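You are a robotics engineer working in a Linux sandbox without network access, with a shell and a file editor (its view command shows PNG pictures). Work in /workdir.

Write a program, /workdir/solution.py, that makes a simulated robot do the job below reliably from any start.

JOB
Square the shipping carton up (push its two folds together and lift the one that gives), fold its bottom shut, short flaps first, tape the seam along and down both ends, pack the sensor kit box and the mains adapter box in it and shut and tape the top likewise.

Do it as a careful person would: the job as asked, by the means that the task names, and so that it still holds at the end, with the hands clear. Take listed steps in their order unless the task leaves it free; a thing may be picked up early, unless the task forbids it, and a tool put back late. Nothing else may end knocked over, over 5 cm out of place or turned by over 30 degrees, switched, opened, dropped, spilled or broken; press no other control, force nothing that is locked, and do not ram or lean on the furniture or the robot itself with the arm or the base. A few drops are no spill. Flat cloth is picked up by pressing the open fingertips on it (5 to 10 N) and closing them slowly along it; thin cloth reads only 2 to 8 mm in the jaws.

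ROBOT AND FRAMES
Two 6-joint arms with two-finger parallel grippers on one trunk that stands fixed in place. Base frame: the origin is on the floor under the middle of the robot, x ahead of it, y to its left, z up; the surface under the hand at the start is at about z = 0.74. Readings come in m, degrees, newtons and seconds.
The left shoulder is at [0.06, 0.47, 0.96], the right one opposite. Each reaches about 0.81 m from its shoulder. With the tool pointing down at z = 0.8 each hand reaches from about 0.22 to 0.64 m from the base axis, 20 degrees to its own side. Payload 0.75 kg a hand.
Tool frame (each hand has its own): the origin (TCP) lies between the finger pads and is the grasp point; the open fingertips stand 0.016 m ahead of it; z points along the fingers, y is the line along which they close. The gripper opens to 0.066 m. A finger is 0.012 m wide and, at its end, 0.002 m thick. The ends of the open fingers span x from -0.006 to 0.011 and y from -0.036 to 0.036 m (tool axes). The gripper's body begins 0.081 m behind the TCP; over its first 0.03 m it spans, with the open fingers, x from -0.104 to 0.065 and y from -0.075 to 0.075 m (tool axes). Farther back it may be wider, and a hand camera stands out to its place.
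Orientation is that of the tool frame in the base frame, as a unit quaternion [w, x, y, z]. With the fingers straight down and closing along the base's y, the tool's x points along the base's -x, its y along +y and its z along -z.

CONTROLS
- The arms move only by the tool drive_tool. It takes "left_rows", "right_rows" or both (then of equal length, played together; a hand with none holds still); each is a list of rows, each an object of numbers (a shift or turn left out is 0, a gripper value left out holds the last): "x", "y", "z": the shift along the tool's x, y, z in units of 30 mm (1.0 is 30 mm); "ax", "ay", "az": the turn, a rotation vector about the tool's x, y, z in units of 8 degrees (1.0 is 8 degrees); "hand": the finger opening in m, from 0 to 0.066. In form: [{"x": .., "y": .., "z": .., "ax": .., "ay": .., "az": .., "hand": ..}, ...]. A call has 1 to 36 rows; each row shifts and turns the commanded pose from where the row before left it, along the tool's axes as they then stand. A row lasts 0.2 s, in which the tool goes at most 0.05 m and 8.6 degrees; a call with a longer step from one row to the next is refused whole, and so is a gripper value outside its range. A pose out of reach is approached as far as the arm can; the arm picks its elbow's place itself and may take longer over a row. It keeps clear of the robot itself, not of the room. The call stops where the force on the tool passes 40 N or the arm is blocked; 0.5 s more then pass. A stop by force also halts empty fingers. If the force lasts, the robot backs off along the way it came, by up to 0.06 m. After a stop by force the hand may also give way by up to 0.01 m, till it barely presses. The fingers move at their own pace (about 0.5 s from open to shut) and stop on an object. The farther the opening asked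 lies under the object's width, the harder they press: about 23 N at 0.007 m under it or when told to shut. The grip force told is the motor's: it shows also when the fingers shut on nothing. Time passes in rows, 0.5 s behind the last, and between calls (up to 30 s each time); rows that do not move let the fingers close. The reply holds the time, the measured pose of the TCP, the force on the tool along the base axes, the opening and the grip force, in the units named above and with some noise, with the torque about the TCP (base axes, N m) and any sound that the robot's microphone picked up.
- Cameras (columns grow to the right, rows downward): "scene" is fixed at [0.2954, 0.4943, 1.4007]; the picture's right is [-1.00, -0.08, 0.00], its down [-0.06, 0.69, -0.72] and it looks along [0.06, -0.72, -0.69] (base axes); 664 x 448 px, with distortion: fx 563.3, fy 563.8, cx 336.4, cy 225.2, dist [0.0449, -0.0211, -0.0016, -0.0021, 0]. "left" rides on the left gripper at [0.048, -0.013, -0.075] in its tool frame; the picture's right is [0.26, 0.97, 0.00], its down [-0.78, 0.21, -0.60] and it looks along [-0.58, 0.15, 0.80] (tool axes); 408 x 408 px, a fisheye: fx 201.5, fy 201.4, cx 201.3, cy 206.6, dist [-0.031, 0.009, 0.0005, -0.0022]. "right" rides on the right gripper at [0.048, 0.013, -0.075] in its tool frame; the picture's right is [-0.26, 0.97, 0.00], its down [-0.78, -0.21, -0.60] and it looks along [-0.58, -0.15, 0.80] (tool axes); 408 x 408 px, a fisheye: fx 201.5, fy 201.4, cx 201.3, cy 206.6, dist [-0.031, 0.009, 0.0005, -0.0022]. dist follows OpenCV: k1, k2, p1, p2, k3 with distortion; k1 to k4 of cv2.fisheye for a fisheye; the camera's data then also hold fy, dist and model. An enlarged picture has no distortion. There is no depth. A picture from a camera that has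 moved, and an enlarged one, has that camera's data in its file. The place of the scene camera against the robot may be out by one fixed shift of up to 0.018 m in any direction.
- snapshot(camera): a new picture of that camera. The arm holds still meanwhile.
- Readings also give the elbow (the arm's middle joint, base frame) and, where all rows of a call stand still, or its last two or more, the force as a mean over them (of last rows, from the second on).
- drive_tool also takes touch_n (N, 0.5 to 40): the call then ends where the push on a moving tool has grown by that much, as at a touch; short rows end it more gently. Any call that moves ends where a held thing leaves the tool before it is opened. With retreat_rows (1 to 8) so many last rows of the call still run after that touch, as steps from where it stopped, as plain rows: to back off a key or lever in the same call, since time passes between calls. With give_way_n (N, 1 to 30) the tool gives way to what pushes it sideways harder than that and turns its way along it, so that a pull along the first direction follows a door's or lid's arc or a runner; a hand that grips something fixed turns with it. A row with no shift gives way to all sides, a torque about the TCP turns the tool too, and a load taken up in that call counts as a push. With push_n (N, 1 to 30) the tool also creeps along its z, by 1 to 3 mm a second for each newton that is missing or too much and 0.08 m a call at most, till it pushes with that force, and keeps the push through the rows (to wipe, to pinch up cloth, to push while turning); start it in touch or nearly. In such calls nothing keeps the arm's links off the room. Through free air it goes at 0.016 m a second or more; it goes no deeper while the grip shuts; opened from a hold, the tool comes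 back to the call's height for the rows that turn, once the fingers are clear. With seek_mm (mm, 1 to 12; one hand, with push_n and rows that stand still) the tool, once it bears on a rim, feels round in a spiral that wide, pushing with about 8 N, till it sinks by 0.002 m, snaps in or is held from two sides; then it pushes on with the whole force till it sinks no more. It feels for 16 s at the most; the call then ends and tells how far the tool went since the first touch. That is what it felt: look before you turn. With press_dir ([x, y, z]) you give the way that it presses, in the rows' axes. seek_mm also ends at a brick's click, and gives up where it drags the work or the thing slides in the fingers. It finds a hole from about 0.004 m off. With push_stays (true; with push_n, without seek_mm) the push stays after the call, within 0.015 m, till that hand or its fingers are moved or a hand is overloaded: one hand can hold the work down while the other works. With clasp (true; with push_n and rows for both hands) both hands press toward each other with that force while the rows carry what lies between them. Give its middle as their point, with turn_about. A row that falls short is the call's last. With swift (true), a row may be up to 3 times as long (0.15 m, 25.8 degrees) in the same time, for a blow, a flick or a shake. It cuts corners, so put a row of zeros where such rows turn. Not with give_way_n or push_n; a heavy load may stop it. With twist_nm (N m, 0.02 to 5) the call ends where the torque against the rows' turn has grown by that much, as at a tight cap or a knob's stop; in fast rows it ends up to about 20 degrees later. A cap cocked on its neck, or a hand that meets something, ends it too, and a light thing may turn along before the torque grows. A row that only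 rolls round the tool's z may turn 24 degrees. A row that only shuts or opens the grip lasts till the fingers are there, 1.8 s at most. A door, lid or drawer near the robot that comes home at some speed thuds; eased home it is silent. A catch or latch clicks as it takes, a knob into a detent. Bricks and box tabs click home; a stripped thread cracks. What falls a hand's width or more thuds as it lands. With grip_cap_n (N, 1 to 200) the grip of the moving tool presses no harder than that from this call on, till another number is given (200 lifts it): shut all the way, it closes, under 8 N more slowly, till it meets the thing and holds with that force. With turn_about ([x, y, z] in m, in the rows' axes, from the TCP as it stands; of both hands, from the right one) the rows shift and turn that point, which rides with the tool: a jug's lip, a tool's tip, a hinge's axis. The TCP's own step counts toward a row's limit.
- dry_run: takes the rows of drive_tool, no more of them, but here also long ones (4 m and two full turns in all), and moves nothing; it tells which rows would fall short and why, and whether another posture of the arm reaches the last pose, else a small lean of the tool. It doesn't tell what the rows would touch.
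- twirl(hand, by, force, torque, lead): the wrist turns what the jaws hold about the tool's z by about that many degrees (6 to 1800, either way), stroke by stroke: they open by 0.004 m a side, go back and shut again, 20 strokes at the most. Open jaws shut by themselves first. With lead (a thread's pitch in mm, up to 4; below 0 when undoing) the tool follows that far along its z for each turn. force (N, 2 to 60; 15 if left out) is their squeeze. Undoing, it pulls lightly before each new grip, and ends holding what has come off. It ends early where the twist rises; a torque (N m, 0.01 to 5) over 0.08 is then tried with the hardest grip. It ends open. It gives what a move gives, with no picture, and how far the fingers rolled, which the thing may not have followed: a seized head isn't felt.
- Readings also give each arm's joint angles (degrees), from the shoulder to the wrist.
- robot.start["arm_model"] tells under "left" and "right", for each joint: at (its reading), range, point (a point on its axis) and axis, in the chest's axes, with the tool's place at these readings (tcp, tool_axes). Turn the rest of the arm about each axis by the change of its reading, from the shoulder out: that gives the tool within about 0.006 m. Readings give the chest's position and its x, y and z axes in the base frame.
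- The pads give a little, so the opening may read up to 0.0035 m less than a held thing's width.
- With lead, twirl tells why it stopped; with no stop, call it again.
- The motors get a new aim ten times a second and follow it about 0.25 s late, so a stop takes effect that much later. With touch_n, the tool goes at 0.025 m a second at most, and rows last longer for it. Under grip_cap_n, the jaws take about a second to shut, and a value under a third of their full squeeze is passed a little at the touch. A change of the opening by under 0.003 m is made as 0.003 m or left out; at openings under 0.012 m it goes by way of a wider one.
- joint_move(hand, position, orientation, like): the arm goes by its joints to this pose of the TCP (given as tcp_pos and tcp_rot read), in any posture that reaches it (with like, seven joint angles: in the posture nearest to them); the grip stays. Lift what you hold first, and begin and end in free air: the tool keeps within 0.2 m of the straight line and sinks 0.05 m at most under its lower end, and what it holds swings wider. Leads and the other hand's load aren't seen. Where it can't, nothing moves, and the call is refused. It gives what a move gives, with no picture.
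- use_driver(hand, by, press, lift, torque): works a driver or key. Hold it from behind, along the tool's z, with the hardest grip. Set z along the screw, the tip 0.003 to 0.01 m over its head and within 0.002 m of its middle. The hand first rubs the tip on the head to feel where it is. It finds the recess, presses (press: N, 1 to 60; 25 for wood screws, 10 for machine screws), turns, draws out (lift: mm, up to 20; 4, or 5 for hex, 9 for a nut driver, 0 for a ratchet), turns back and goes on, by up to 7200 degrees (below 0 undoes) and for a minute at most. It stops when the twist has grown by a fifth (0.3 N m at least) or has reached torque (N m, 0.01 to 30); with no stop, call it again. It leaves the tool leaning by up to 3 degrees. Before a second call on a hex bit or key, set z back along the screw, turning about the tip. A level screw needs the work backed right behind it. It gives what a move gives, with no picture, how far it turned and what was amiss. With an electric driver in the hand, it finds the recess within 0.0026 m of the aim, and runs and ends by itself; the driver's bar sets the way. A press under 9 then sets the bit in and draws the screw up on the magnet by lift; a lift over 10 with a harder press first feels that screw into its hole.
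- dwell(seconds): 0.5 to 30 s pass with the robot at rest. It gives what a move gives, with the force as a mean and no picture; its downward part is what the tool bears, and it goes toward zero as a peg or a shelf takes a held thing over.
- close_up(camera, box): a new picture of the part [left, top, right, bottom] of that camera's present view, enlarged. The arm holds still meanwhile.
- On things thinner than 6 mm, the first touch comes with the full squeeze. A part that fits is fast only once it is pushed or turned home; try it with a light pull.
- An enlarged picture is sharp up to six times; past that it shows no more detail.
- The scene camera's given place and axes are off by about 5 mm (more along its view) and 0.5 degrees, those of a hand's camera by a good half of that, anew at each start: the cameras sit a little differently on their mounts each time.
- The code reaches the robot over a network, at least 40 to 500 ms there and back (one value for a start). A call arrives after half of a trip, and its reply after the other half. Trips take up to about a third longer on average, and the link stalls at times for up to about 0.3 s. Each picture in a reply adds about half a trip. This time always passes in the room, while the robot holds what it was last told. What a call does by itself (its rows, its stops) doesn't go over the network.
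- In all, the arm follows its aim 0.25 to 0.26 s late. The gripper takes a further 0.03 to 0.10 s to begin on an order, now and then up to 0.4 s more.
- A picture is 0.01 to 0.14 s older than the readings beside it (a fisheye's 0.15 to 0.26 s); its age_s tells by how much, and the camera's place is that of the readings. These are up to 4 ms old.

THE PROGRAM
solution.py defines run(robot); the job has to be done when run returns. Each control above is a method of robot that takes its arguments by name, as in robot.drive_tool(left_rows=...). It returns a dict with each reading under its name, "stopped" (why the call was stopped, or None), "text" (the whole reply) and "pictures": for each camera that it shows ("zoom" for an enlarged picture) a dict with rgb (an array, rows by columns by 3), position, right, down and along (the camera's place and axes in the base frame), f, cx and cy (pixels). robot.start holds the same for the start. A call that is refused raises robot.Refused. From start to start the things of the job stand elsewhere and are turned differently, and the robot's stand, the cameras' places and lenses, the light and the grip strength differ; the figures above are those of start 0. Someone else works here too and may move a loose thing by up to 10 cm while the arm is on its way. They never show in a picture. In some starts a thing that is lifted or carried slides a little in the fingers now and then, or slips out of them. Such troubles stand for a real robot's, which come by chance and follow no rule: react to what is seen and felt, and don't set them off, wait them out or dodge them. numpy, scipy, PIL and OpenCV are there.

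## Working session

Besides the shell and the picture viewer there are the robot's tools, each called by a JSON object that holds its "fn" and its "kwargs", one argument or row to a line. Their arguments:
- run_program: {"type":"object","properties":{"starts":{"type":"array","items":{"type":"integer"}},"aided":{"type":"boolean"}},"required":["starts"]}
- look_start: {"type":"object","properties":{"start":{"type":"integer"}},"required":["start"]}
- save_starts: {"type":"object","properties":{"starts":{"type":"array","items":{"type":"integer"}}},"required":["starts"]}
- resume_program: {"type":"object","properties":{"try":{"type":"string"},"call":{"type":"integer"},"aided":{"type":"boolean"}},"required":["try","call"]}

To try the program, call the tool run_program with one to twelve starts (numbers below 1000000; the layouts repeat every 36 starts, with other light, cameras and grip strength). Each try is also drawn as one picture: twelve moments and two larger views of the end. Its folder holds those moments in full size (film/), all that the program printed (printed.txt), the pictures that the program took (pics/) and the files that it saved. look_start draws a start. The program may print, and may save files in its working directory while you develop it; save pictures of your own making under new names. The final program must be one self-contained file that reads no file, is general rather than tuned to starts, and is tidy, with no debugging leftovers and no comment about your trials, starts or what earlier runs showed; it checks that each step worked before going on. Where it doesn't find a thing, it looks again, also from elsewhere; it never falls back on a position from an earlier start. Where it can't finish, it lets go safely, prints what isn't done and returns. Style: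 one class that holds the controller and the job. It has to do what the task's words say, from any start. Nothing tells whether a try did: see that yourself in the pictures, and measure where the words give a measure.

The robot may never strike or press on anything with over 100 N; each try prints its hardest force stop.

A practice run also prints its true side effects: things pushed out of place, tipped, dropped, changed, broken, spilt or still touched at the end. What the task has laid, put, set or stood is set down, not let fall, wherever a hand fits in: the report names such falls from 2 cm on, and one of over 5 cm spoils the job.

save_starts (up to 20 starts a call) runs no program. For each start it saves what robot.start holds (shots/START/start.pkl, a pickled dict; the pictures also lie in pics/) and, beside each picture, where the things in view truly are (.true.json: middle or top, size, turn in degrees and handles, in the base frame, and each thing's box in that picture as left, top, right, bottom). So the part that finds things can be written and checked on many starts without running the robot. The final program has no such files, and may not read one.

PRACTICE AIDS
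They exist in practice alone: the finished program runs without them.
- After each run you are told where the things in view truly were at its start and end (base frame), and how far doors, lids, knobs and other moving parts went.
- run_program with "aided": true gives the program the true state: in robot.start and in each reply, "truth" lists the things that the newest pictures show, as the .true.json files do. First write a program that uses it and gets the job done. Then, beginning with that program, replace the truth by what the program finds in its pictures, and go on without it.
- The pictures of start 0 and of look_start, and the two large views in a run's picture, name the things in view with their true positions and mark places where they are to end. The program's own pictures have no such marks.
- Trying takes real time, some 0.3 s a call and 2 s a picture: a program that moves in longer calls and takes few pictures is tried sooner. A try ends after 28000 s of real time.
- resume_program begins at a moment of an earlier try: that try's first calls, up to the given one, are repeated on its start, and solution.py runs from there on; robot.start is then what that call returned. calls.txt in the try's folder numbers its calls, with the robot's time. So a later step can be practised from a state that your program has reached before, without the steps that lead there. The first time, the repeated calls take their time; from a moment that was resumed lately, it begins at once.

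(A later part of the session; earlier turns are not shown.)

{"fn": "run_program", "kwargs": {
  "starts": [4,8,10,11,13,15,16,18,19,24,27,28],
  "aided": true
}}

```text
start 4: the program ran to its end; ended at 482 s after 260 calls; force stops 1, the hardest at 40 N; side effects: pk node is still touched; pk adapter is still touched; picture: runs/106_start4/film.png
truly, at the start (base frame, m): shipping carton middle [0.423, -0.111, 0.742], turned -53.0 degrees; sensor kit box middle [0.372, 0.152, 0.76], turned 2.0 degrees; shipping carton inside top [0.387, -0.138, 0.818], turned -53.0 degrees; mains adapter box middle [0.318, 0.075, 0.76], turned 9.0 degrees; shipping carton left bottom flap middle [0.337, -0.138, 0.748], turned to 0.0 degrees (shut 90.0, open 0.0); shipping carton front bottom flap middle [0.352, -0.164, 0.742], turned to 0.0 degrees (shut 90.0, open 0.0); shipping carton left wall middle [0.405, -0.087, 0.748], turned to 2.0 degrees (shut 90.0, open 0.0); shipping carton back bottom flap middle [0.441, -0.285, 0.751], turned to 0.0 degrees (shut 90.0, open 0.0); shipping carton back wall middle [0.512, -0.232, 0.751], turned to 178.0 degrees (shut 90.0, open 0.0); shipping carton left top flap middle [0.473, -0.037, 0.748], turned to 0.0 degrees (shut 90.0, open 0.0); shipping carton front top flap middle [0.494, -0.058, 0.742], turned to 0.0 degrees (shut 90.0, open 0.0); shipping carton back top flap middle [0.584, -0.179, 0.751], turned to 0.0 degrees (shut 90.0, open 0.0); blue patch lead middle [0.363, 0.222, 0.743]; blue patch plug middle [0.472, 0.198, 0.746], turned -90.0 degrees; blue patch plug middle [0.472, 0.246, 0.746], turned -90.0 degrees; black patch lead middle [0.363, 0.326, 0.743]
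truly, at the end (base frame, m): shipping carton middle [0.25, 0.016, 0.866], turned -112.0 degrees; sensor kit box middle [0.095, -0.051, 0.853], turned 0.0 degrees; shipping carton inside top [0.321, -0.013, 0.911], turned -112.0 degrees; mains adapter box middle [0.094, 0.08, 0.853], turned -31.0 degrees; shipping carton left bottom flap middle [0.345, 0.05, 0.903], turned to 105.0 degrees (shut 90.0, open 0.0); shipping carton front bottom flap middle [0.249, 0.017, 0.955], turned to -1.1 degrees (shut 90.0, open 0.0); shipping carton left wall middle [0.361, 0.083, 0.866], turned to 87.3 degrees (shut 90.0, open 0.0); shipping carton back bottom flap middle [0.391, -0.048, 0.955], turned to -1.9 degrees (shut 90.0, open 0.0); shipping carton right bottom flap middle [0.288, -0.095, 0.945], turned to 34.1 degrees (shut 90.0, open 0.0); shipping carton back wall middle [0.39, -0.048, 0.866], turned to 92.7 degrees (shut 90.0, open 0.0); shipping carton left top flap middle [0.361, 0.083, 0.781], turned to -0.3 degrees (shut 90.0, open 0.0); shipping carton right wall middle [0.28, -0.115, 0.866], turned to 87.3 degrees (shut 90.0, open 0.0); shipping carton front top flap middle [0.254, 0.015, 0.778], turned to 5.7 degrees (shut 90.0, open 0.0); blue patch lead middle [0.363, 0.222, 0.743]; shipping carton back top flap middle [0.39, -0.048, 0.778], turned to -0.9 degrees (shut 90.0, open 0.0); blue patch plug middle [0.472, 0.198, 0.746], turned -90.0 degrees
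truly, parts that move: shipping carton left bottom flap turns from 90 (shut) to 0 (open) degrees: 0 at the start, 0 to 172 on the way, 105 at the end; shipping carton front bottom flap turns from 90 (shut) to 0 (open) degrees: 0 at the start, -1.4 to 0.1 on the way, -1.1 at the end; shipping carton left wall turns from 90 (shut) to 0 (open) degrees: 2 at the start, 2 to 127.1 on the way, 87.3 at the end; shipping carton back bottom flap turns from 90 (shut) to 0 (open) degrees: 0 at the start, -31.3 to 4.2 on the way, -1.9 at the end; shipping carton back wall turns from 90 (shut) to 0 (open) degrees: 178 at the start, 52.9 to 178 on the way, 92.7 at the end; shipping carton left top flap turns from 90 (shut) to 0 (open) degrees: 0 at the start, -0.3 to 0 on the way, -0.3 at the end; shipping carton front top flap turns from 90 (shut) to 0 (open) degrees: 0 at the start, -6 to 5.8 on the way, 5.7 at the end; shipping carton back top flap turns from 90 (shut) to 0 (open) degrees: 0 at the start, -6.9 to 8.8 on the way, -0.9 at the end

start 8: the program ran to its end; ended at 238 s after 129 calls; force stops 0; side effects: pk carton back top is still touched; pk node is still touched; pk adapter is still touched; picture: runs/106_start8/film.png
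truly, at the start (base frame, m): shipping carton middle [0.301, -0.06, 0.742], turned -86.0 degrees; sensor kit box middle [0.557, 0.033, 0.76], turned 124.0 degrees; shipping carton inside top [0.256, -0.063, 0.818], turned -86.0 degrees; mains adapter box middle [0.351, 0.135, 0.76], turned 126.0 degrees; blue patch plug middle [0.422, 0.248, 0.746], turned -90.0 degrees; blue patch lead middle [0.313, 0.272, 0.743]; blue patch plug middle [0.422, 0.296, 0.746], turned -90.0 degrees; shipping carton back wall middle [0.31, -0.21, 0.751], turned to 178.0 degrees (shut 90.0, open 0.0); black patch plug middle [0.422, 0.352, 0.746], turned -90.0 degrees; shipping carton back top flap middle [0.399, -0.204, 0.751], turned to 0.0 degrees (shut 90.0, open 0.0); shipping carton right wall middle [0.312, -0.24, 0.744], turned to 2.0 degrees (shut 90.0, open 0.0); shipping carton back bottom flap middle [0.222, -0.216, 0.751], turned to 0.0 degrees (shut 90.0, open 0.0); shipping carton right top flap middle [0.397, -0.235, 0.744], turned to -0.0 degrees (shut 90.0, open 0.0); black patch lead middle [0.313, 0.376, 0.743]; shipping carton left wall middle [0.299, -0.03, 0.748], turned to 2.0 degrees (shut 90.0, open 0.0); shipping carton right bottom flap middle [0.227, -0.245, 0.744], turned to -0.0 degrees (shut 90.0, open 0.0)
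truly, at the end (base frame, m): shipping carton middle [0.574, -0.296, 1.049], turned 157.0 degrees; sensor kit box middle [0.102, -0.049, 0.853], turned 60.0 degrees; shipping carton inside top [0.571, -0.35, 1.12], turned 157.0 degrees; mains adapter box middle [0.103, 0.082, 0.853], turned 60.0 degrees; shipping carton back top flap middle [0.403, -0.28, 1.016], turned to 1.6 degrees (shut 90.0, open 0.0); shipping carton back wall middle [0.437, -0.254, 1.094], turned to 175.1 degrees (shut 90.0, open 0.0); shipping carton back bottom flap middle [0.471, -0.227, 1.172], turned to 0.0 degrees (shut 90.0, open 0.0); shipping carton front top flap middle [0.54, -0.323, 0.972], turned to 0.6 degrees (shut 90.0, open 0.0); shipping carton left top flap middle [0.566, -0.343, 0.972], turned to -0.1 degrees (shut 90.0, open 0.0); shipping carton left wall middle [0.598, -0.317, 1.046], turned to 4.9 degrees (shut 90.0, open 0.0); shipping carton front bottom flap middle [0.608, -0.27, 1.127], turned to 0.1 degrees (shut 90.0, open 0.0); shipping carton left bottom flap middle [0.63, -0.292, 1.12], turned to 0.0 degrees (shut 90.0, open 0.0); blue patch plug middle [0.422, 0.248, 0.746], turned -90.0 degrees; red tape gun middle [0.445, -0.442, 0.769], turned 10.0 degrees; blue patch plug middle [0.422, 0.296, 0.746], turned -90.0 degrees; blue patch lead middle [0.313, 0.272, 0.743]
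truly, parts that move: shipping carton back wall turns from 90 (shut) to 0 (open) degrees: 178 at the start, 174.4 to 178 on the way, 175.1 at the end; shipping carton back top flap turns from 90 (shut) to 0 (open) degrees: 0 at the start, 0 to 1.6 on the way, 1.6 at the end; shipping carton right wall turns from 90 (shut) to 0 (open) degrees: 2 at the start, 2 to 5.6 on the way, 4.9 at the end; shipping carton back bottom flap turns from 90 (shut) to 0 (open) degrees: 0 at the start, 0 to 0 on the way, 0 at the end; shipping carton right top flap turns from 90 (shut) to 0 (open) degrees: -0 at the start, -1.1 to 0.1 on the way, -1 at the end; shipping carton left wall turns from 90 (shut) to 0 (open) degrees: 2 at the start, 2 to 5.6 on the way, 4.9 at the end; shipping carton right bottom flap turns from 90 (shut) to 0 (open) degrees: -0 at the start, -0 to 0.1 on the way, 0.1 at the end; shipping carton front top flap turns from 90 (shut) to 0 (open) degrees: 0 at the start, 0 to 0.7 on the way, 0.6 at the end

start 10: the program ran to its end; ended at 554 s after 254 calls; force stops 2, the hardest at 43 N; side effects: pk node is still touched; pk adapter is still touched; picture: runs/106_start10/film.png
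truly, at the start (base frame, m): shipping carton middle [0.462, -0.032, 0.742], turned -83.0 degrees; sensor kit box middle [0.616, 0.174, 0.76], turned 36.0 degrees; shipping carton inside top [0.418, -0.037, 0.818], turned -83.0 degrees; mains adapter box middle [0.454, 0.146, 0.76], turned 169.0 degrees; shipping carton left bottom flap middle [0.375, -0.012, 0.748], turned to 0.0 degrees (shut 90.0, open 0.0); shipping carton front bottom flap middle [0.374, -0.042, 0.742], turned to 0.0 degrees (shut 90.0, open 0.0); shipping carton back bottom flap middle [0.392, -0.191, 0.751], turned to 0.0 degrees (shut 90.0, open 0.0); burnt power module middle [0.391, 0.94, 0.749], turned -84.0 degrees; green patch lead middle [0.363, 0.53, 0.743]; shipping carton left wall middle [0.459, -0.002, 0.748], turned to 2.0 degrees (shut 90.0, open 0.0); green patch plug middle [0.472, 0.554, 0.746], turned -90.0 degrees; shipping carton back wall middle [0.48, -0.181, 0.751], turned to 178.0 degrees (shut 90.0, open 0.0); long thumb nut middle [0.39, 1.056, 0.797], turned -90.0 degrees; green patch plug middle [0.472, 0.506, 0.746], turned -90.0 degrees; shipping carton left top flap middle [0.543, 0.008, 0.748], turned to 0.0 degrees (shut 90.0, open 0.0); shipping carton front top flap middle [0.551, -0.022, 0.742], turned to 0.0 degrees (shut 90.0, open 0.0)
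truly, at the end (base frame, m): shipping carton middle [0.262, 0.048, 0.866], turned -119.0 degrees; sensor kit box middle [0.095, -0.048, 0.853], turned -1.0 degrees; shipping carton inside top [0.329, 0.012, 0.911], turned -119.0 degrees; mains adapter box middle [0.096, 0.083, 0.853], turned 150.0 degrees; shipping carton front bottom flap middle [0.261, 0.049, 0.955], turned to -1.2 degrees (shut 90.0, open 0.0); shipping carton left bottom flap middle [0.36, 0.071, 0.903], turned to 104.8 degrees (shut 90.0, open 0.0); shipping carton left wall middle [0.379, 0.102, 0.866], turned to 87.3 degrees (shut 90.0, open 0.0); shipping carton back bottom flap middle [0.394, -0.031, 0.955], turned to -0.8 degrees (shut 90.0, open 0.0); shipping carton right bottom flap middle [0.286, -0.069, 0.946], turned to 29.5 degrees (shut 90.0, open 0.0); shipping carton back wall middle [0.393, -0.031, 0.866], turned to 92.7 degrees (shut 90.0, open 0.0); shipping carton left top flap middle [0.378, 0.102, 0.782], turned to 1.3 degrees (shut 90.0, open 0.0); shipping carton right wall middle [0.276, -0.085, 0.866], turned to 87.3 degrees (shut 90.0, open 0.0); shipping carton front top flap middle [0.264, 0.047, 0.778], turned to 4.3 degrees (shut 90.0, open 0.0); shipping carton back top flap middle [0.394, -0.031, 0.778], turned to -0.8 degrees (shut 90.0, open 0.0); red tape gun middle [0.492, -0.351, 0.769], turned 8.0 degrees; shipping carton right top flap middle [0.276, -0.085, 0.781], turned to 0.1 degrees (shut 90.0, open 0.0)
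truly, parts that move: shipping carton left bottom flap turns from 90 (shut) to 0 (open) degrees: 0 at the start, 0 to 172 on the way, 104.8 at the end; shipping carton front bottom flap turns from 90 (shut) to 0 (open) degrees: 0 at the start, -1.5 to 0.1 on the way, -1.2 at the end; shipping carton back bottom flap turns from 90 (shut) to 0 (open) degrees: 0 at the start, -26.7 to 4.4 on the way, -0.8 at the end; shipping carton left wall turns from 90 (shut) to 0 (open) degrees: 2 at the start, 2 to 126.5 on the way, 87.3 at the end; shipping carton back wall turns from 90 (shut) to 0 (open) degrees: 178 at the start, 53.5 to 178 on the way, 92.7 at the end; shipping carton left top flap turns from 90 (shut) to 0 (open) degrees: 0 at the start, 0 to 1.3 on the way, 1.3 at the end; shipping carton front top flap turns from 90 (shut) to 0 (open) degrees: 0 at the start, -4.6 to 10.7 on the way, 4.3 at the end; shipping carton back top flap turns from 90 (shut) to 0 (open) degrees: 0 at the start, -3.3 to 6.9 on the way, -0.8 at the end

start 11: the program ran to its end; ended at 479 s after 279 calls; force stops 1, the hardest at 40 N; side effects: pk node is still touched; pk adapter is still touched; picture: runs/106_start11/film.png
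truly, at the start (base frame, m): shipping carton middle [0.403, -0.12, 0.742], turned -67.0 degrees; sensor kit box middle [0.574, 0.022, 0.76], turned 119.0 degrees; shipping carton inside top [0.362, -0.138, 0.818], turned -67.0 degrees; mains adapter box middle [0.346, 0.149, 0.76], turned -57.0 degrees; shipping carton back bottom flap middle [0.38, -0.293, 0.751], turned to 0.0 degrees (shut 90.0, open 0.0); shipping carton back wall middle [0.462, -0.258, 0.751], turned to 178.0 degrees (shut 90.0, open 0.0); shipping carton right bottom flap middle [0.395, -0.319, 0.744], turned to -0.0 degrees (shut 90.0, open 0.0); shipping carton right wall middle [0.474, -0.286, 0.744], turned to 2.0 degrees (shut 90.0, open 0.0); shipping carton front bottom flap middle [0.322, -0.155, 0.742], turned to 0.0 degrees (shut 90.0, open 0.0); shipping carton left wall middle [0.392, -0.093, 0.748], turned to 2.0 degrees (shut 90.0, open 0.0); blue patch plug middle [0.422, 0.248, 0.746], turned -90.0 degrees; shipping carton back top flap middle [0.544, -0.224, 0.751], turned to 0.0 degrees (shut 90.0, open 0.0); shipping carton left bottom flap middle [0.314, -0.126, 0.748], turned to 0.0 degrees (shut 90.0, open 0.0); shipping carton left top flap middle [0.47, -0.059, 0.748], turned to 0.0 degrees (shut 90.0, open 0.0); shipping carton right top flap middle [0.552, -0.253, 0.744], turned to -0.0 degrees (shut 90.0, open 0.0); blue patch lead middle [0.313, 0.272, 0.743]
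truly, at the end (base frame, m): shipping carton middle [0.259, 0.02, 0.866], turned -105.0 degrees; sensor kit box middle [0.107, -0.045, 0.853], turned 61.0 degrees; shipping carton inside top [0.333, 0.001, 0.911], turned -105.0 degrees; mains adapter box middle [0.105, 0.082, 0.853], turned -60.0 degrees; shipping carton left bottom flap middle [0.348, 0.066, 0.903], turned to 105.0 degrees (shut 90.0, open 0.0); shipping carton front bottom flap middle [0.259, 0.02, 0.955], turned to 0.6 degrees (shut 90.0, open 0.0); shipping carton left wall middle [0.359, 0.101, 0.866], turned to 87.3 degrees (shut 90.0, open 0.0); shipping carton back bottom flap middle [0.407, -0.025, 0.955], turned to -1.7 degrees (shut 90.0, open 0.0); shipping carton right bottom flap middle [0.312, -0.085, 0.944], turned to 34.8 degrees (shut 90.0, open 0.0); shipping carton back wall middle [0.406, -0.025, 0.866], turned to 92.7 degrees (shut 90.0, open 0.0); shipping carton right wall middle [0.305, -0.106, 0.866], turned to 87.3 degrees (shut 90.0, open 0.0); shipping carton left top flap middle [0.36, 0.101, 0.781], turned to -0.5 degrees (shut 90.0, open 0.0); shipping carton front top flap middle [0.263, 0.019, 0.778], turned to 5.8 degrees (shut 90.0, open 0.0); blue patch plug middle [0.424, 0.217, 0.746], turned -103.0 degrees; shipping carton back top flap middle [0.407, -0.025, 0.778], turned to -1.3 degrees (shut 90.0, open 0.0); shipping carton right top flap middle [0.306, -0.105, 0.781], turned to 1.4 degrees (shut 90.0, open 0.0)
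truly, parts that move: shipping carton back bottom flap turns from 90 (shut) to 0 (open) degrees: 0 at the start, -31.2 to 3.1 on the way, -1.7 at the end; shipping carton back wall turns from 90 (shut) to 0 (open) degrees: 178 at the start, 49.8 to 178 on the way, 92.7 at the end; shipping carton right bottom flap turns from 90 (shut) to 0 (open) degrees: -0 at the start, -0 to 65.2 on the way, 34.8 at the end; shipping carton right wall turns from 90 (shut) to 0 (open) degrees: 2 at the start, 2 to 130.2 on the way, 87.3 at the end; shipping carton front bottom flap turns from 90 (shut) to 0 (open) degrees: 0 at the start, -1.5 to 0.6 on the way, 0.6 at the end; shipping carton left wall turns from 90 (shut) to 0 (open) degrees: 2 at the start, 2 to 130.2 on the way, 87.3 at the end; shipping carton back top flap turns from 90 (shut) to 0 (open) degrees: 0 at the start, -3.8 to 9.6 on the way, -1.3 at the end; shipping carton left bottom flap turns from 90 (shut) to 0 (open) degrees: 0 at the start, 0 to 172 on the way, 105 at the end

start 13: the program ran to its end; ended at 448 s after 238 calls; force stops 0; side effects: pk node is still touched; pk adapter is still touched; picture: runs/106_start13/film.png
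truly, at the start (base frame, m): shipping carton middle [0.298, 0.028, 0.742], turned -82.0 degrees; sensor kit box middle [0.649, 0.098, 0.76], turned 167.0 degrees; shipping carton inside top [0.254, 0.021, 0.818], turned -82.0 degrees; mains adapter box middle [0.454, 0.112, 0.76], turned 88.0 degrees; blue patch plug middle [0.422, 0.296, 0.746], turned -90.0 degrees; blue patch plug middle [0.422, 0.248, 0.746], turned -90.0 degrees; shipping carton back wall middle [0.32, -0.121, 0.751], turned to 178.0 degrees (shut 90.0, open 0.0); black patch plug middle [0.422, 0.352, 0.746], turned -90.0 degrees; shipping carton back top flap middle [0.408, -0.108, 0.751], turned to 0.0 degrees (shut 90.0, open 0.0); blue patch lead middle [0.313, 0.272, 0.743]; black patch plug middle [0.422, 0.4, 0.746], turned -90.0 degrees; shipping carton back bottom flap middle [0.232, -0.134, 0.751], turned to 0.0 degrees (shut 90.0, open 0.0); black patch lead middle [0.313, 0.376, 0.743]; green patch plug middle [0.422, 0.456, 0.746], turned -90.0 degrees; shipping carton front top flap middle [0.386, 0.041, 0.742], turned to 0.0 degrees (shut 90.0, open 0.0); shipping carton left wall middle [0.294, 0.057, 0.748], turned to 2.0 degrees (shut 90.0, open 0.0)
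truly, at the end (base frame, m): shipping carton middle [0.367, 0.011, 0.742], turned -107.0 degrees; sensor kit box middle [0.093, -0.047, 0.853], turned 119.0 degrees; shipping carton inside top [0.324, 0.024, 0.818], turned -107.0 degrees; mains adapter box middle [0.096, 0.084, 0.853], turned 59.0 degrees; shipping carton right top flap middle [0.396, -0.186, 0.744], turned to 0.0 degrees (shut 90.0, open 0.0); shipping carton right wall middle [0.315, -0.161, 0.744], turned to 2.0 degrees (shut 90.0, open 0.0); shipping carton back top flap middle [0.408, -0.158, 0.751], turned to 0.4 degrees (shut 90.0, open 0.0); shipping carton back wall middle [0.323, -0.132, 0.751], turned to 178.0 degrees (shut 90.0, open 0.0); shipping carton right bottom flap middle [0.233, -0.137, 0.744], turned to 0.0 degrees (shut 90.0, open 0.0); shipping carton back bottom flap middle [0.238, -0.107, 0.751], turned to 0.0 degrees (shut 90.0, open 0.0); red tape gun middle [0.4, -0.394, 0.769], turned 15.0 degrees; shipping carton front top flap middle [0.452, -0.015, 0.742], turned to 0.1 degrees (shut 90.0, open 0.0); shipping carton left top flap middle [0.457, 0.015, 0.748], turned to 0.0 degrees (shut 90.0, open 0.0); shipping carton left wall middle [0.375, 0.04, 0.748], turned to 2.0 degrees (shut 90.0, open 0.0); shipping carton front bottom flap middle [0.282, 0.037, 0.742], turned to 0.1 degrees (shut 90.0, open 0.0); shipping carton left bottom flap middle [0.294, 0.064, 0.748], turned to 0.0 degrees (shut 90.0, open 0.0)
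truly, parts that move: shipping carton back wall turns from 90 (shut) to 0 (open) degrees: 178 at the start, 178 to 178 on the way, 178 at the end; shipping carton back top flap turns from 90 (shut) to 0 (open) degrees: 0 at the start, 0 to 0.4 on the way, 0.4 at the end; shipping carton back bottom flap turns from 90 (shut) to 0 (open) degrees: 0 at the start, 0 to 0 on the way, 0 at the end; shipping carton front top flap turns from 90 (shut) to 0 (open) degrees: 0 at the start, 0 to 0.1 on the way, 0.1 at the end; shipping carton left wall turns from 90 (shut) to 0 (open) degrees: 2 at the start, 2 to 2 on the way, 2 at the end; shipping carton left top flap turns from 90 (shut) to 0 (open) degrees: 0 at the start, 0 to 0 on the way, 0 at the end; shipping carton left bottom flap turns from 90 (shut) to 0 (open) degrees: 0 at the start, 0 to 0 on the way, 0 at the end; shipping carton right bottom flap turns from 90 (shut) to 0 (open) degrees: -0 at the start, -0 to -0 on the way, 0 at the end

start 15: the program ran to its end; ended at 447 s after 222 calls; force stops 1, the hardest at 40 N; side effects: pk node is still touched; pk adapter is still touched; picture: runs/106_start15/film.png
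truly, at the start (base frame, m): shipping carton middle [0.442, -0.112, 0.742], turned -56.0 degrees; sensor kit box middle [0.389, 0.086, 0.76], turned 147.0 degrees; shipping carton inside top [0.405, -0.137, 0.818], turned -56.0 degrees; mains adapter box middle [0.588, 0.082, 0.76], turned 89.0 degrees; shipping carton left bottom flap middle [0.355, -0.134, 0.748], turned to 0.0 degrees (shut 90.0, open 0.0); shipping carton front bottom flap middle [0.368, -0.161, 0.742], turned to 0.0 degrees (shut 90.0, open 0.0); shipping carton back bottom flap middle [0.452, -0.286, 0.751], turned to 0.0 degrees (shut 90.0, open 0.0); shipping carton left wall middle [0.425, -0.087, 0.748], turned to 2.0 degrees (shut 90.0, open 0.0); shipping carton back wall middle [0.526, -0.236, 0.751], turned to 178.0 degrees (shut 90.0, open 0.0); burnt power module middle [0.39, 0.84, 0.749], turned -84.0 degrees; shipping carton left top flap middle [0.496, -0.039, 0.748], turned to 0.0 degrees (shut 90.0, open 0.0); shipping carton front top flap middle [0.516, -0.062, 0.742], turned to 0.0 degrees (shut 90.0, open 0.0); shipping carton back top flap middle [0.599, -0.186, 0.751], turned to 0.0 degrees (shut 90.0, open 0.0); long thumb nut middle [0.39, 0.956, 0.797], turned -90.0 degrees; red tape gun middle [0.444, -0.476, 0.769], turned 16.0 degrees; green patch plug middle [0.472, 0.454, 0.746], turned -90.0 degrees
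truly, at the end (base frame, m): shipping carton middle [0.255, 0.024, 0.866], turned -108.0 degrees; sensor kit box middle [0.098, -0.047, 0.853], turned 91.0 degrees; shipping carton inside top [0.328, 0.001, 0.911], turned -108.0 degrees; mains adapter box middle [0.096, 0.086, 0.853], turned 0.0 degrees; shipping carton right bottom flap middle [0.301, -0.087, 0.946], turned to 30.0 degrees (shut 90.0, open 0.0); shipping carton front bottom flap middle [0.254, 0.024, 0.955], turned to -1.2 degrees (shut 90.0, open 0.0); shipping carton back bottom flap middle [0.4, -0.03, 0.955], turned to -1.7 degrees (shut 90.0, open 0.0); shipping carton left bottom flap middle [0.347, 0.064, 0.903], turned to 105.0 degrees (shut 90.0, open 0.0); shipping carton right wall middle [0.294, -0.105, 0.866], turned to 87.3 degrees (shut 90.0, open 0.0); shipping carton left wall middle [0.359, 0.099, 0.866], turned to 87.3 degrees (shut 90.0, open 0.0); shipping carton back wall middle [0.399, -0.029, 0.866], turned to 92.7 degrees (shut 90.0, open 0.0); shipping carton right top flap middle [0.295, -0.104, 0.781], turned to 1.4 degrees (shut 90.0, open 0.0); shipping carton left top flap middle [0.36, 0.1, 0.781], turned to -1.0 degrees (shut 90.0, open 0.0); shipping carton front top flap middle [0.258, 0.023, 0.778], turned to 5.7 degrees (shut 90.0, open 0.0); shipping carton back top flap middle [0.4, -0.029, 0.778], turned to -0.9 degrees (shut 90.0, open 0.0); blue patch lead middle [0.363, 0.222, 0.743]
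truly, parts that move: shipping carton left bottom flap turns from 90 (shut) to 0 (open) degrees: 0 at the start, 0 to 172 on the way, 105 at the end; shipping carton front bottom flap turns from 90 (shut) to 0 (open) degrees: 0 at the start, -1.5 to 0.2 on the way, -1.2 at the end; shipping carton back bottom flap turns from 90 (shut) to 0 (open) degrees: 0 at the start, -27.3 to 2.4 on the way, -1.7 at the end; shipping carton left wall turns from 90 (shut) to 0 (open) degrees: 2 at the start, 2 to 130.3 on the way, 87.3 at the end; shipping carton back wall turns from 90 (shut) to 0 (open) degrees: 178 at the start, 49.7 to 178 on the way, 92.7 at the end; shipping carton left top flap turns from 90 (shut) to 0 (open) degrees: 0 at the start, -1 to 0 on the way, -1 at the end; shipping carton front top flap turns from 90 (shut) to 0 (open) degrees: 0 at the start, -4.2 to 5.9 on the way, 5.7 at the end; shipping carton back top flap turns from 90 (shut) to 0 (open) degrees: 0 at the start, -6.5 to 5.7 on the way, -0.9 at the end

start 16: the program ran to its end; ended at 36 s after 22 calls; force stops 0; side effects: none; picture: runs/106_start16/film.png
truly, at the start (base frame, m): shipping carton middle [0.36, -0.047, 0.742], turned -108.0 degrees; sensor kit box middle [0.533, 0.071, 0.76], turned 166.0 degrees; shipping carton inside top [0.318, -0.033, 0.818], turned -108.0 degrees; mains adapter box middle [0.556, 0.17, 0.76], turned -99.0 degrees; shipping carton back wall middle [0.314, -0.189, 0.751], turned to 178.0 degrees (shut 90.0, open 0.0); shipping carton left wall middle [0.37, -0.018, 0.748], turned to 2.0 degrees (shut 90.0, open 0.0); shipping carton back top flap middle [0.398, -0.217, 0.751], turned to 0.0 degrees (shut 90.0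, open 0.0); shipping carton back bottom flap middle [0.23, -0.162, 0.751], turned to 0.0 degrees (shut 90.0, open 0.0); shipping carton front top flap middle [0.445, -0.074, 0.742], turned to 0.0 degrees (shut 90.0, open 0.0); shipping carton front bottom flap middle [0.276, -0.019, 0.742], turned to 0.0 degrees (shut 90.0, open 0.0); shipping carton left top flap middle [0.451, -0.045, 0.748], turned to 0.0 degrees (shut 90.0, open 0.0); shipping carton left bottom flap middle [0.289, 0.008, 0.748], turned to 0.0 degrees (shut 90.0, open 0.0); blue patch plug middle [0.372, 0.248, 0.746], turned -90.0 degrees; blue patch plug middle [0.372, 0.296, 0.746], turned -90.0 degrees; blue patch lead middle [0.263, 0.272, 0.743]; black patch plug middle [0.372, 0.352, 0.746], turned -90.0 degrees
truly, at the end (base frame, m): shipping carton middle [0.36, -0.047, 0.742], turned -108.0 degrees; sensor kit box middle [0.533, 0.071, 0.76], turned 166.0 degrees; shipping carton inside top [0.318, -0.033, 0.818], turned -108.0 degrees; mains adapter box middle [0.556, 0.17, 0.76], turned -99.0 degrees; red tape gun middle [0.407, -0.387, 0.769], turned 7.0 degrees; black patch lead middle [0.263, 0.376, 0.743]; black patch plug middle [0.372, 0.352, 0.746], turned -90.0 degrees; black patch plug middle [0.372, 0.4, 0.746], turned -90.0 degrees; blue patch plug middle [0.372, 0.296, 0.746], turned -90.0 degrees; blue patch lead middle [0.263, 0.272, 0.743]; blue patch plug middle [0.372, 0.248, 0.746], turned -90.0 degrees; shipping carton back wall middle [0.314, -0.189, 0.751], turned to 178.0 degrees (shut 90.0, open 0.0); shipping carton back top flap middle [0.398, -0.217, 0.751], turned to 0.0 degrees (shut 90.0, open 0.0); shipping carton right bottom flap middle [0.224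, -0.192, 0.744], turned to -0.0 degrees (shut 90.0, open 0.0); shipping carton back bottom flap middle [0.23, -0.162, 0.751], turned to 0.0 degrees (shut 90.0, open 0.0); fuse pack middle [0.219, -0.672, 0.757], turned 178.0 degrees
truly, parts that move: shipping carton back wall turns from 90 (shut) to 0 (open) degrees: 178 at the start, 178 to 178 on the way, 178 at the end; shipping carton left wall turns from 90 (shut) to 0 (open) degrees: 2 at the start, 2 to 2 on the way, 2 at the end; shipping carton back top flap turns from 90 (shut) to 0 (open) degrees: 0 at the start, 0 to 0 on the way, 0 at the end; shipping carton back bottom flap turns from 90 (shut) to 0 (open) degrees: 0 at the start, 0 to 0 on the way, 0 at the end; shipping carton front top flap turns from 90 (shut) to 0 (open) degrees: 0 at the start, 0 to 0 on the way, 0 at the end; shipping carton front bottom flap turns from 90 (shut) to 0 (open) degrees: 0 at the start, 0 to 0 on the way, 0 at the end; shipping carton left top flap turns from 90 (shut) to 0 (open) degrees: 0 at the start, 0 to 0 on the way, 0 at the end; shipping carton left bottom flap turns from 90 (shut) to 0 (open) degrees: 0 at the start, 0 to 0 on the way, 0 at the end

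start 18: the program ran to its end; ended at 177 s after 112 calls; force stops 0; side effects: pk node is still touched; pk adapter is still touched; picture: runs/106_start18/film.png
truly, at the start (base frame, m): shipping carton middle [0.375, -0.165, 0.742], turned -90.0 degrees; sensor kit box middle [0.591, -0.046, 0.76], turned 163.0 degrees; shipping carton inside top [0.331, -0.165, 0.818], turned -90.0 degrees; mains adapter box middle [0.478, 0.074, 0.76], turned 139.0 degrees; shipping carton back bottom flap middle [0.287, -0.315, 0.751], turned to 0.0 degrees (shut 90.0, open 0.0); shipping carton back wall middle [0.375, -0.315, 0.751], turned to 178.0 degrees (shut 90.0, open 0.0); shipping carton right bottom flap middle [0.291, -0.345, 0.744], turned to -0.0 degrees (shut 90.0, open 0.0); blue patch lead middle [0.313, 0.172, 0.743]; shipping carton right wall middle [0.375, -0.345, 0.744], turned to 2.0 degrees (shut 90.0, open 0.0); shipping carton front bottom flap middle [0.287, -0.165, 0.742], turned to 0.0 degrees (shut 90.0, open 0.0); shipping carton left bottom flap middle [0.291, -0.135, 0.748], turned to 0.0 degrees (shut 90.0, open 0.0); shipping carton left wall middle [0.376, -0.135, 0.748], turned to 2.0 degrees (shut 90.0, open 0.0); blue patch plug middle [0.422, 0.148, 0.746], turned -90.0 degrees; shipping carton back top flap middle [0.464, -0.315, 0.751], turned to 0.0 degrees (shut 90.0, open 0.0); shipping carton right top flap middle [0.46, -0.345, 0.744], turned to -0.0 degrees (shut 90.0, open 0.0); shipping carton front top flap middle [0.464, -0.165, 0.742], turned to 0.0 degrees (shut 90.0, open 0.0)
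truly, at the end (base frame, m): shipping carton middle [0.375, -0.165, 0.742], turned -90.0 degrees; sensor kit box middle [0.101, -0.054, 0.853], turned 119.0 degrees; shipping carton inside top [0.331, -0.165, 0.818], turned -90.0 degrees; mains adapter box middle [0.1, 0.077, 0.853], turned 119.0 degrees; shipping carton left top flap middle [0.46, -0.135, 0.748], turned to 0.0 degrees (shut 90.0, open 0.0); shipping carton left wall middle [0.376, -0.135, 0.748], turned to 2.0 degrees (shut 90.0, open 0.0); shipping carton front top flap middle [0.464, -0.165, 0.742], turned to 0.0 degrees (shut 90.0, open 0.0); shipping carton left bottom flap middle [0.291, -0.135, 0.748], turned to 0.0 degrees (shut 90.0, open 0.0); blue patch plug middle [0.422, 0.148, 0.746], turned -90.0 degrees; shipping carton front bottom flap middle [0.287, -0.165, 0.742], turned to 0.0 degrees (shut 90.0, open 0.0); green patch lead middle [0.313, 0.38, 0.743]; blue patch plug middle [0.422, 0.196, 0.746], turned -90.0 degrees; black patch lead middle [0.313, 0.276, 0.743]; green patch plug middle [0.422, 0.356, 0.746], turned -90.0 degrees; shipping carton back top flap middle [0.464, -0.315, 0.751], turned to 0.0 degrees (shut 90.0, open 0.0); black patch plug middle [0.422, 0.3, 0.746], turned -90.0 degrees
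truly, parts that move: shipping carton back bottom flap turns from 90 (shut) to 0 (open) degrees: 0 at the start, 0 to 0 on the way, 0 at the end; shipping carton back wall turns from 90 (shut) to 0 (open) degrees: 178 at the start, 178 to 178 on the way, 178 at the end; shipping carton right bottom flap turns from 90 (shut) to 0 (open) degrees: -0 at the start, -0 to -0 on the way, -0 at the end; shipping carton right wall turns from 90 (shut) to 0 (open) degrees: 2 at the start, 2 to 2 on the way, 2 at the end; shipping carton front bottom flap turns from 90 (shut) to 0 (open) degrees: 0 at the start, 0 to 0 on the way, 0 at the end; shipping carton left bottom flap turns from 90 (shut) to 0 (open) degrees: 0 at the start, 0 to 0 on the way, 0 at the end; shipping carton left wall turns from 90 (shut) to 0 (open) degrees: 2 at the start, 2 to 2 on the way, 2 at the end; shipping carton back top flap turns from 90 (shut) to 0 (open) degrees: 0 at the start, 0 to 0 on the way, 0 at the end

start 19: the program ran to its end; ended at 784 s after 348 calls; force stops 2, the hardest at 42 N; side effects: pk node is still touched; pk adapter is still touched; picture: runs/106_start19/film.png
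truly, at the start (base frame, m): shipping carton middle [0.425, 0.035, 0.742], turned -90.0 degrees; sensor kit box middle [0.455, 0.224, 0.76], turned -77.0 degrees; shipping carton inside top [0.381, 0.035, 0.818], turned -90.0 degrees; mains adapter box middle [0.364, 0.238, 0.76], turned -67.0 degrees; shipping carton back bottom flap middle [0.337, -0.115, 0.751], turned to 0.0 degrees (shut 90.0, open 0.0); shipping carton front bottom flap middle [0.337, 0.035, 0.742], turned to 0.0 degrees (shut 90.0, open 0.0); shipping carton left bottom flap middle [0.341, 0.065, 0.748], turned to 0.0 degrees (shut 90.0, open 0.0); blue patch plug middle [0.472, 0.396, 0.746], turned -90.0 degrees; black patch plug middle [0.472, 0.452, 0.746], turned -90.0 degrees; blue patch plug middle [0.472, 0.348, 0.746], turned -90.0 degrees; blue patch lead middle [0.363, 0.372, 0.743]; shipping carton right bottom flap middle [0.341, -0.145, 0.744], turned to -0.0 degrees (shut 90.0, open 0.0); black patch lead middle [0.363, 0.476, 0.743]; black patch plug middle [0.472, 0.5, 0.746], turned -90.0 degrees; shipping carton back wall middle [0.426, -0.115, 0.751], turned to 178.0 degrees (shut 90.0, open 0.0); shipping carton left wall middle [0.425, 0.065, 0.748], turned to 2.0 degrees (shut 90.0, open 0.0)
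truly, at the end (base frame, m): shipping carton middle [0.271, 0.05, 0.866], turned -115.0 degrees; sensor kit box middle [0.102, -0.039, 0.853], turned -90.0 degrees; shipping carton inside top [0.341, 0.018, 0.911], turned -115.0 degrees; mains adapter box middle [0.104, 0.087, 0.853], turned -150.0 degrees; shipping carton left bottom flap middle [0.367, 0.079, 0.903], turned to 104.8 degrees (shut 90.0, open 0.0); shipping carton front bottom flap middle [0.27, 0.05, 0.955], turned to -0.8 degrees (shut 90.0, open 0.0); shipping carton left wall middle [0.384, 0.112, 0.866], turned to 87.3 degrees (shut 90.0, open 0.0); shipping carton back bottom flap middle [0.408, -0.02, 0.955], turned to -0.7 degrees (shut 90.0, open 0.0); shipping carton right bottom flap middle [0.304, -0.065, 0.946], turned to 31.1 degrees (shut 90.0, open 0.0); shipping carton back wall middle [0.408, -0.02, 0.866], turned to 92.7 degrees (shut 90.0, open 0.0); shipping carton left top flap middle [0.384, 0.112, 0.781], turned to -0.2 degrees (shut 90.0, open 0.0); shipping carton right wall middle [0.295, -0.083, 0.866], turned to 87.3 degrees (shut 90.0, open 0.0); shipping carton back top flap middle [0.408, -0.021, 0.778], turned to -0.9 degrees (shut 90.0, open 0.0); red tape gun middle [0.484, -0.355, 0.769], turned 8.0 degrees; shipping carton right top flap middle [0.295, -0.082, 0.781], turned to 1.4 degrees (shut 90.0, open 0.0); blue patch plug middle [0.472, 0.348, 0.746], turned -90.0 degrees
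truly, parts that move: shipping carton back bottom flap turns from 90 (shut) to 0 (open) degrees: 0 at the start, -26.1 to 4.6 on the way, -0.7 at the end; shipping carton front bottom flap turns from 90 (shut) to 0 (open) degrees: 0 at the start, -1.5 to 0.1 on the way, -0.8 at the end; shipping carton left bottom flap turns from 90 (shut) to 0 (open) degrees: 0 at the start, 0 to 172 on the way, 104.8 at the end; shipping carton right bottom flap turns from 90 (shut) to 0 (open) degrees: -0 at the start, -0.1 to 60.4 on the way, 31.1 at the end; shipping carton back wall turns from 90 (shut) to 0 (open) degrees: 178 at the start, 49.5 to 178 on the way, 92.7 at the end; shipping carton left wall turns from 90 (shut) to 0 (open) degrees: 2 at the start, 2 to 130.5 on the way, 87.3 at the end; shipping carton right wall turns from 90 (shut) to 0 (open) degrees: 2 at the start, 2 to 130.5 on the way, 87.3 at the end; shipping carton left top flap turns from 90 (shut) to 0 (open) degrees: 0 at the start, -0.9 to 0 on the way, -0.2 at the end

start 24: the program ran to its end; ended at 515 s after 278 calls; force stops 0; side effects: pk node is still touched; pk adapter is still touched; picture: runs/106_start24/film.png
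truly, at the start (base frame, m): shipping carton middle [0.386, -0.093, 0.742], turned 10.0 degrees; sensor kit box middle [0.558, 0.184, 0.76], turned -6.0 degrees; shipping carton inside top [0.393, -0.137, 0.818], turned 10.0 degrees; mains adapter box middle [0.344, 0.107, 0.76], turned -163.0 degrees; shipping carton left wall middle [0.356, -0.098, 0.748], turned to 2.0 degrees (shut 90.0, open 0.0); shipping carton left bottom flap middle [0.37, -0.181, 0.748], turned to 0.0 degrees (shut 90.0, open 0.0); shipping carton front bottom flap middle [0.401, -0.18, 0.742], turned to 0.0 degrees (shut 90.0, open 0.0); shipping carton left top flap middle [0.342, -0.014, 0.748], turned to 0.0 degrees (shut 90.0, open 0.0); blue patch plug middle [0.422, 0.248, 0.746], turned -90.0 degrees; blue patch lead middle [0.313, 0.272, 0.743]; shipping carton front top flap middle [0.371, -0.005, 0.742], turned to 0.0 degrees (shut 90.0, open 0.0); blue patch plug middle [0.422, 0.296, 0.746], turned -90.0 degrees; red tape gun middle [0.438, -0.33, 0.769], turned 15.0 degrees; shipping carton back top flap middle [0.519, 0.02, 0.751], turned to 0.0 degrees (shut 90.0, open 0.0); shipping carton back wall middle [0.534, -0.068, 0.751], turned to 178.0 degrees (shut 90.0, open 0.0); shipping carton back bottom flap middle [0.548, -0.155, 0.751], turned to 0.0 degrees (shut 90.0, open 0.0)
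truly, at the end (base frame, m): shipping carton middle [0.352, 0.028, 0.866], turned -64.0 degrees; sensor kit box middle [0.108, -0.042, 0.853], turned -90.0 degrees; shipping carton inside top [0.421, 0.062, 0.911], turned -64.0 degrees; mains adapter box middle [0.106, 0.086, 0.853], turned 179.0 degrees; shipping carton right bottom flap middle [0.473, -0.053, 0.951], turned to 7.1 degrees (shut 90.0, open 0.0); shipping carton front bottom flap middle [0.351, 0.028, 0.955], turned to -1.3 degrees (shut 90.0, open 0.0); shipping carton left bottom flap middle [0.383, 0.13, 0.875], turned to 172.0 degrees (shut 90.0, open 0.0); shipping carton left wall middle [0.382, 0.136, 0.866], turned to 71.7 degrees (shut 90.0, open 0.0); shipping carton right wall middle [0.474, -0.057, 0.866], turned to 71.7 degrees (shut 90.0, open 0.0); shipping carton back bottom flap middle [0.505, 0.05, 0.955], turned to -1.5 degrees (shut 90.0, open 0.0); shipping carton back wall middle [0.504, 0.05, 0.866], turned to 108.3 degrees (shut 90.0, open 0.0); shipping carton left top flap middle [0.382, 0.135, 0.782], turned to 0.1 degrees (shut 90.0, open 0.0); shipping carton right top flap middle [0.474, -0.057, 0.782], turned to 0.0 degrees (shut 90.0, open 0.0); shipping carton front top flap middle [0.353, 0.029, 0.778], turned to 1.0 degrees (shut 90.0, open 0.0); blue patch lead middle [0.312, 0.266, 0.743]; red tape gun middle [0.438, -0.33, 0.769], turned 15.0 degrees
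truly, parts that move: shipping carton left wall turns from 90 (shut) to 0 (open) degrees: 2 at the start, 2 to 128 on the way, 71.7 at the end; shipping carton left bottom flap turns from 90 (shut) to 0 (open) degrees: 0 at the start, 0 to 172 on the way, 172 at the end; shipping carton front bottom flap turns from 90 (shut) to 0 (open) degrees: 0 at the start, -1.5 to 0.1 on the way, -1.3 at the end; shipping carton left top flap turns from 90 (shut) to 0 (open) degrees: 0 at the start, 0 to 0.4 on the way, 0.1 at the end; shipping carton front top flap turns from 90 (shut) to 0 (open) degrees: 0 at the start, -4 to 1.1 on the way, 1 at the end; shipping carton back top flap turns from 90 (shut) to 0 (open) degrees: 0 at the start, 0 to 7.4 on the way, 0.8 at the end; shipping carton back wall turns from 90 (shut) to 0 (open) degrees: 178 at the start, 52 to 178 on the way, 108.3 at the end; shipping carton back bottom flap turns from 90 (shut) to 0 (open) degrees: 0 at the start, -4.5 to 0.7 on the way, -1.5 at the end

start 27: the program ran to its end; ended at 513 s after 235 calls; force stops 1, the hardest at 40 N; side effects: pk node is still touched; pk adapter is still touched; picture: runs/106_start27/film.png
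truly, at the start (base frame, m): shipping carton middle [0.466, 0.049, 0.742], turned -93.0 degrees; sensor kit box middle [0.597, 0.203, 0.76], turned 45.0 degrees; shipping carton inside top [0.422, 0.052, 0.818], turned -93.0 degrees; mains adapter box middle [0.469, 0.222, 0.76], turned -69.0 degrees; shipping carton back bottom flap middle [0.368, -0.095, 0.751], turned to 0.0 degrees (shut 90.0, open 0.0); blue patch lead middle [0.413, 0.322, 0.743]; shipping carton right bottom flap middle [0.371, -0.125, 0.744], turned to -0.0 degrees (shut 90.0, open 0.0); blue patch plug middle [0.522, 0.298, 0.746], turned -90.0 degrees; blue patch plug middle [0.522, 0.346, 0.746], turned -90.0 degrees; black patch lead middle [0.413, 0.426, 0.743]; shipping carton front bottom flap middle [0.378, 0.055, 0.742], turned to 0.0 degrees (shut 90.0, open 0.0); black patch plug middle [0.522, 0.402, 0.746], turned -90.0 degrees; shipping carton back wall middle [0.457, -0.101, 0.751], turned to 178.0 degrees (shut 90.0, open 0.0); shipping carton left bottom flap middle [0.383, 0.084, 0.748], turned to 0.0 degrees (shut 90.0, open 0.0); shipping carton right wall middle [0.455, -0.131, 0.744], turned to 2.0 degrees (shut 90.0, open 0.0); black patch plug middle [0.522, 0.45, 0.746], turned -90.0 degrees
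truly, at the end (base frame, m): shipping carton middle [0.318, 0.01, 0.866], turned -103.0 degrees; sensor kit box middle [0.1, -0.047, 0.853], turned -61.0 degrees; mains adapter box middle [0.1, 0.083, 0.853], turned -90.0 degrees; shipping carton right bottom flap middle [0.373, -0.095, 0.946], turned to 31.9 degrees (shut 90.0, open 0.0); shipping carton front bottom flap middle [0.317, 0.01, 0.955], turned to -0.8 degrees (shut 90.0, open 0.0); shipping carton left bottom flap middle [0.406, 0.058, 0.903], turned to 104.8 degrees (shut 90.0, open 0.0); shipping carton right wall middle [0.367, -0.115, 0.866], turned to 87.3 degrees (shut 90.0, open 0.0); shipping carton left wall middle [0.417, 0.093, 0.866], turned to 87.3 degrees (shut 90.0, open 0.0); shipping carton back bottom flap middle [0.466, -0.032, 0.955], turned to -0.6 degrees (shut 90.0, open 0.0); shipping carton right top flap middle [0.367, -0.114, 0.781], turned to 1.0 degrees (shut 90.0, open 0.0); shipping carton left top flap middle [0.417, 0.093, 0.781], turned to 0.3 degrees (shut 90.0, open 0.0); shipping carton back wall middle [0.466, -0.031, 0.866], turned to 92.7 degrees (shut 90.0, open 0.0); shipping carton front top flap middle [0.321, 0.01, 0.778], turned to 4.5 degrees (shut 90.0, open 0.0); shipping carton back top flap middle [0.466, -0.031, 0.778], turned to 0.4 degrees (shut 90.0, open 0.0); blue patch lead middle [0.413, 0.322, 0.743]; blue patch plug middle [0.522, 0.298, 0.746], turned -90.0 degrees
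truly, parts that move: shipping carton back bottom flap turns from 90 (shut) to 0 (open) degrees: 0 at the start, -25.1 to 4.8 on the way, -0.6 at the end; shipping carton right bottom flap turns from 90 (shut) to 0 (open) degrees: -0 at the start, -0 to 61.4 on the way, 31.9 at the end; shipping carton front bottom flap turns from 90 (shut) to 0 (open) degrees: 0 at the start, -1.5 to 0.1 on the way, -0.8 at the end; shipping carton back wall turns from 90 (shut) to 0 (open) degrees: 178 at the start, 52.9 to 178 on the way, 92.7 at the end; shipping carton left bottom flap turns from 90 (shut) to 0 (open) degrees: 0 at the start, 0 to 172 on the way, 104.8 at the end; shipping carton right wall turns from 90 (shut) to 0 (open) degrees: 2 at the start, 2 to 127.1 on the way, 87.3 at the end; shipping carton left wall turns from 90 (shut) to 0 (open) degrees: 2 at the start, 2 to 127.1 on the way, 87.3 at the end; shipping carton left top flap turns from 90 (shut) to 0 (open) degrees: 0 at the start, -0.1 to 0.3 on the way, 0.3 at the end

start 28: the program ran to its end; ended at 417 s after 216 calls; force stops 0; side effects: pk node is still touched; pk adapter is still touched; picture: runs/106_start28/film.png
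truly, at the start (base frame, m): shipping carton middle [0.425, 0.035, 0.742], turned -90.0 degrees; sensor kit box middle [0.585, 0.25, 0.76], turned 30.0 degrees; shipping carton inside top [0.381, 0.035, 0.818], turned -90.0 degrees; mains adapter box middle [0.407, 0.242, 0.76], turned -161.0 degrees; shipping carton back bottom flap middle [0.337, -0.115, 0.751], turned to 0.0 degrees (shut 90.0, open 0.0); shipping carton back wall middle [0.425, -0.115, 0.751], turned to 178.0 degrees (shut 90.0, open 0.0); shipping carton front bottom flap middle [0.337, 0.035, 0.742], turned to 0.0 degrees (shut 90.0, open 0.0); blue patch lead middle [0.363, 0.372, 0.743]; shipping carton left bottom flap middle [0.341, 0.065, 0.748], turned to 0.0 degrees (shut 90.0, open 0.0); blue patch plug middle [0.472, 0.348, 0.746], turned -90.0 degrees; shipping carton left wall middle [0.426, 0.065, 0.748], turned to 2.0 degrees (shut 90.0, open 0.0); blue patch plug middle [0.472, 0.396, 0.746], turned -90.0 degrees; shipping carton back top flap middle [0.514, -0.115, 0.751], turned to 0.0 degrees (shut 90.0, open 0.0); black patch plug middle [0.472, 0.452, 0.746], turned -90.0 degrees; black patch lead middle [0.363, 0.476, 0.743]; shipping carton front top flap middle [0.514, 0.035, 0.742], turned to 0.0 degrees (shut 90.0, open 0.0)
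truly, at the end (base frame, m): shipping carton middle [0.386, 0.016, 0.742], turned -91.0 degrees; sensor kit box middle [0.096, -0.048, 0.853], turned -60.0 degrees; shipping carton inside top [0.341, 0.017, 0.818], turned -91.0 degrees; mains adapter box middle [0.101, 0.082, 0.853], turned 180.0 degrees; shipping carton right bottom flap middle [0.297, -0.163, 0.744], turned to 0.0 degrees (shut 90.0, open 0.0); shipping carton right wall middle [0.382, -0.164, 0.744], turned to 2.0 degrees (shut 90.0, open 0.0); shipping carton back bottom flap middle [0.294, -0.132, 0.751], turned to 0.4 degrees (shut 90.0, open 0.0); shipping carton back wall middle [0.383, -0.134, 0.751], turned to 178.0 degrees (shut 90.0, open 0.0); shipping carton right top flap middle [0.467, -0.166, 0.744], turned to 0.0 degrees (shut 90.0, open 0.0); shipping carton back top flap middle [0.472, -0.136, 0.751], turned to 0.0 degrees (shut 90.0, open 0.0); red tape gun middle [0.484, -0.355, 0.769], turned 8.0 degrees; shipping carton front bottom flap middle [0.297, 0.017, 0.742], turned to 0.1 degrees (shut 90.0, open 0.0); shipping carton left bottom flap middle [0.301, 0.047, 0.748], turned to 0.0 degrees (shut 90.0, open 0.0); shipping carton left wall middle [0.386, 0.046, 0.748], turned to 2.0 degrees (shut 90.0, open 0.0); shipping carton front top flap middle [0.474, 0.014, 0.742], turned to 0.1 degrees (shut 90.0, open 0.0); shipping carton left top flap middle [0.471, 0.044, 0.748], turned to 0.0 degrees (shut 90.0, open 0.0)
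truly, parts that move: shipping carton back bottom flap turns from 90 (shut) to 0 (open) degrees: 0 at the start, 0 to 0.5 on the way, 0.4 at the end; shipping carton back wall turns from 90 (shut) to 0 (open) degrees: 178 at the start, 178 to 178 on the way, 178 at the end; shipping carton front bottom flap turns from 90 (shut) to 0 (open) degrees: 0 at the start, 0 to 0.1 on the way, 0.1 at the end; shipping carton left bottom flap turns from 90 (shut) to 0 (open) degrees: 0 at the start, 0 to 0 on the way, 0 at the end; shipping carton left wall turns from 90 (shut) to 0 (open) degrees: 2 at the start, 2 to 2 on the way, 2 at the end; shipping carton back top flap turns from 90 (shut) to 0 (open) degrees: 0 at the start, 0 to 0 on the way, 0 at the end; shipping carton front top flap turns from 90 (shut) to 0 (open) degrees: 0 at the start, 0 to 0.1 on the way, 0.1 at the end; shipping carton right wall turns from 90 (shut) to 0 (open) degrees: 2 at the start, 2 to 2 on the way, 2 at the end
```

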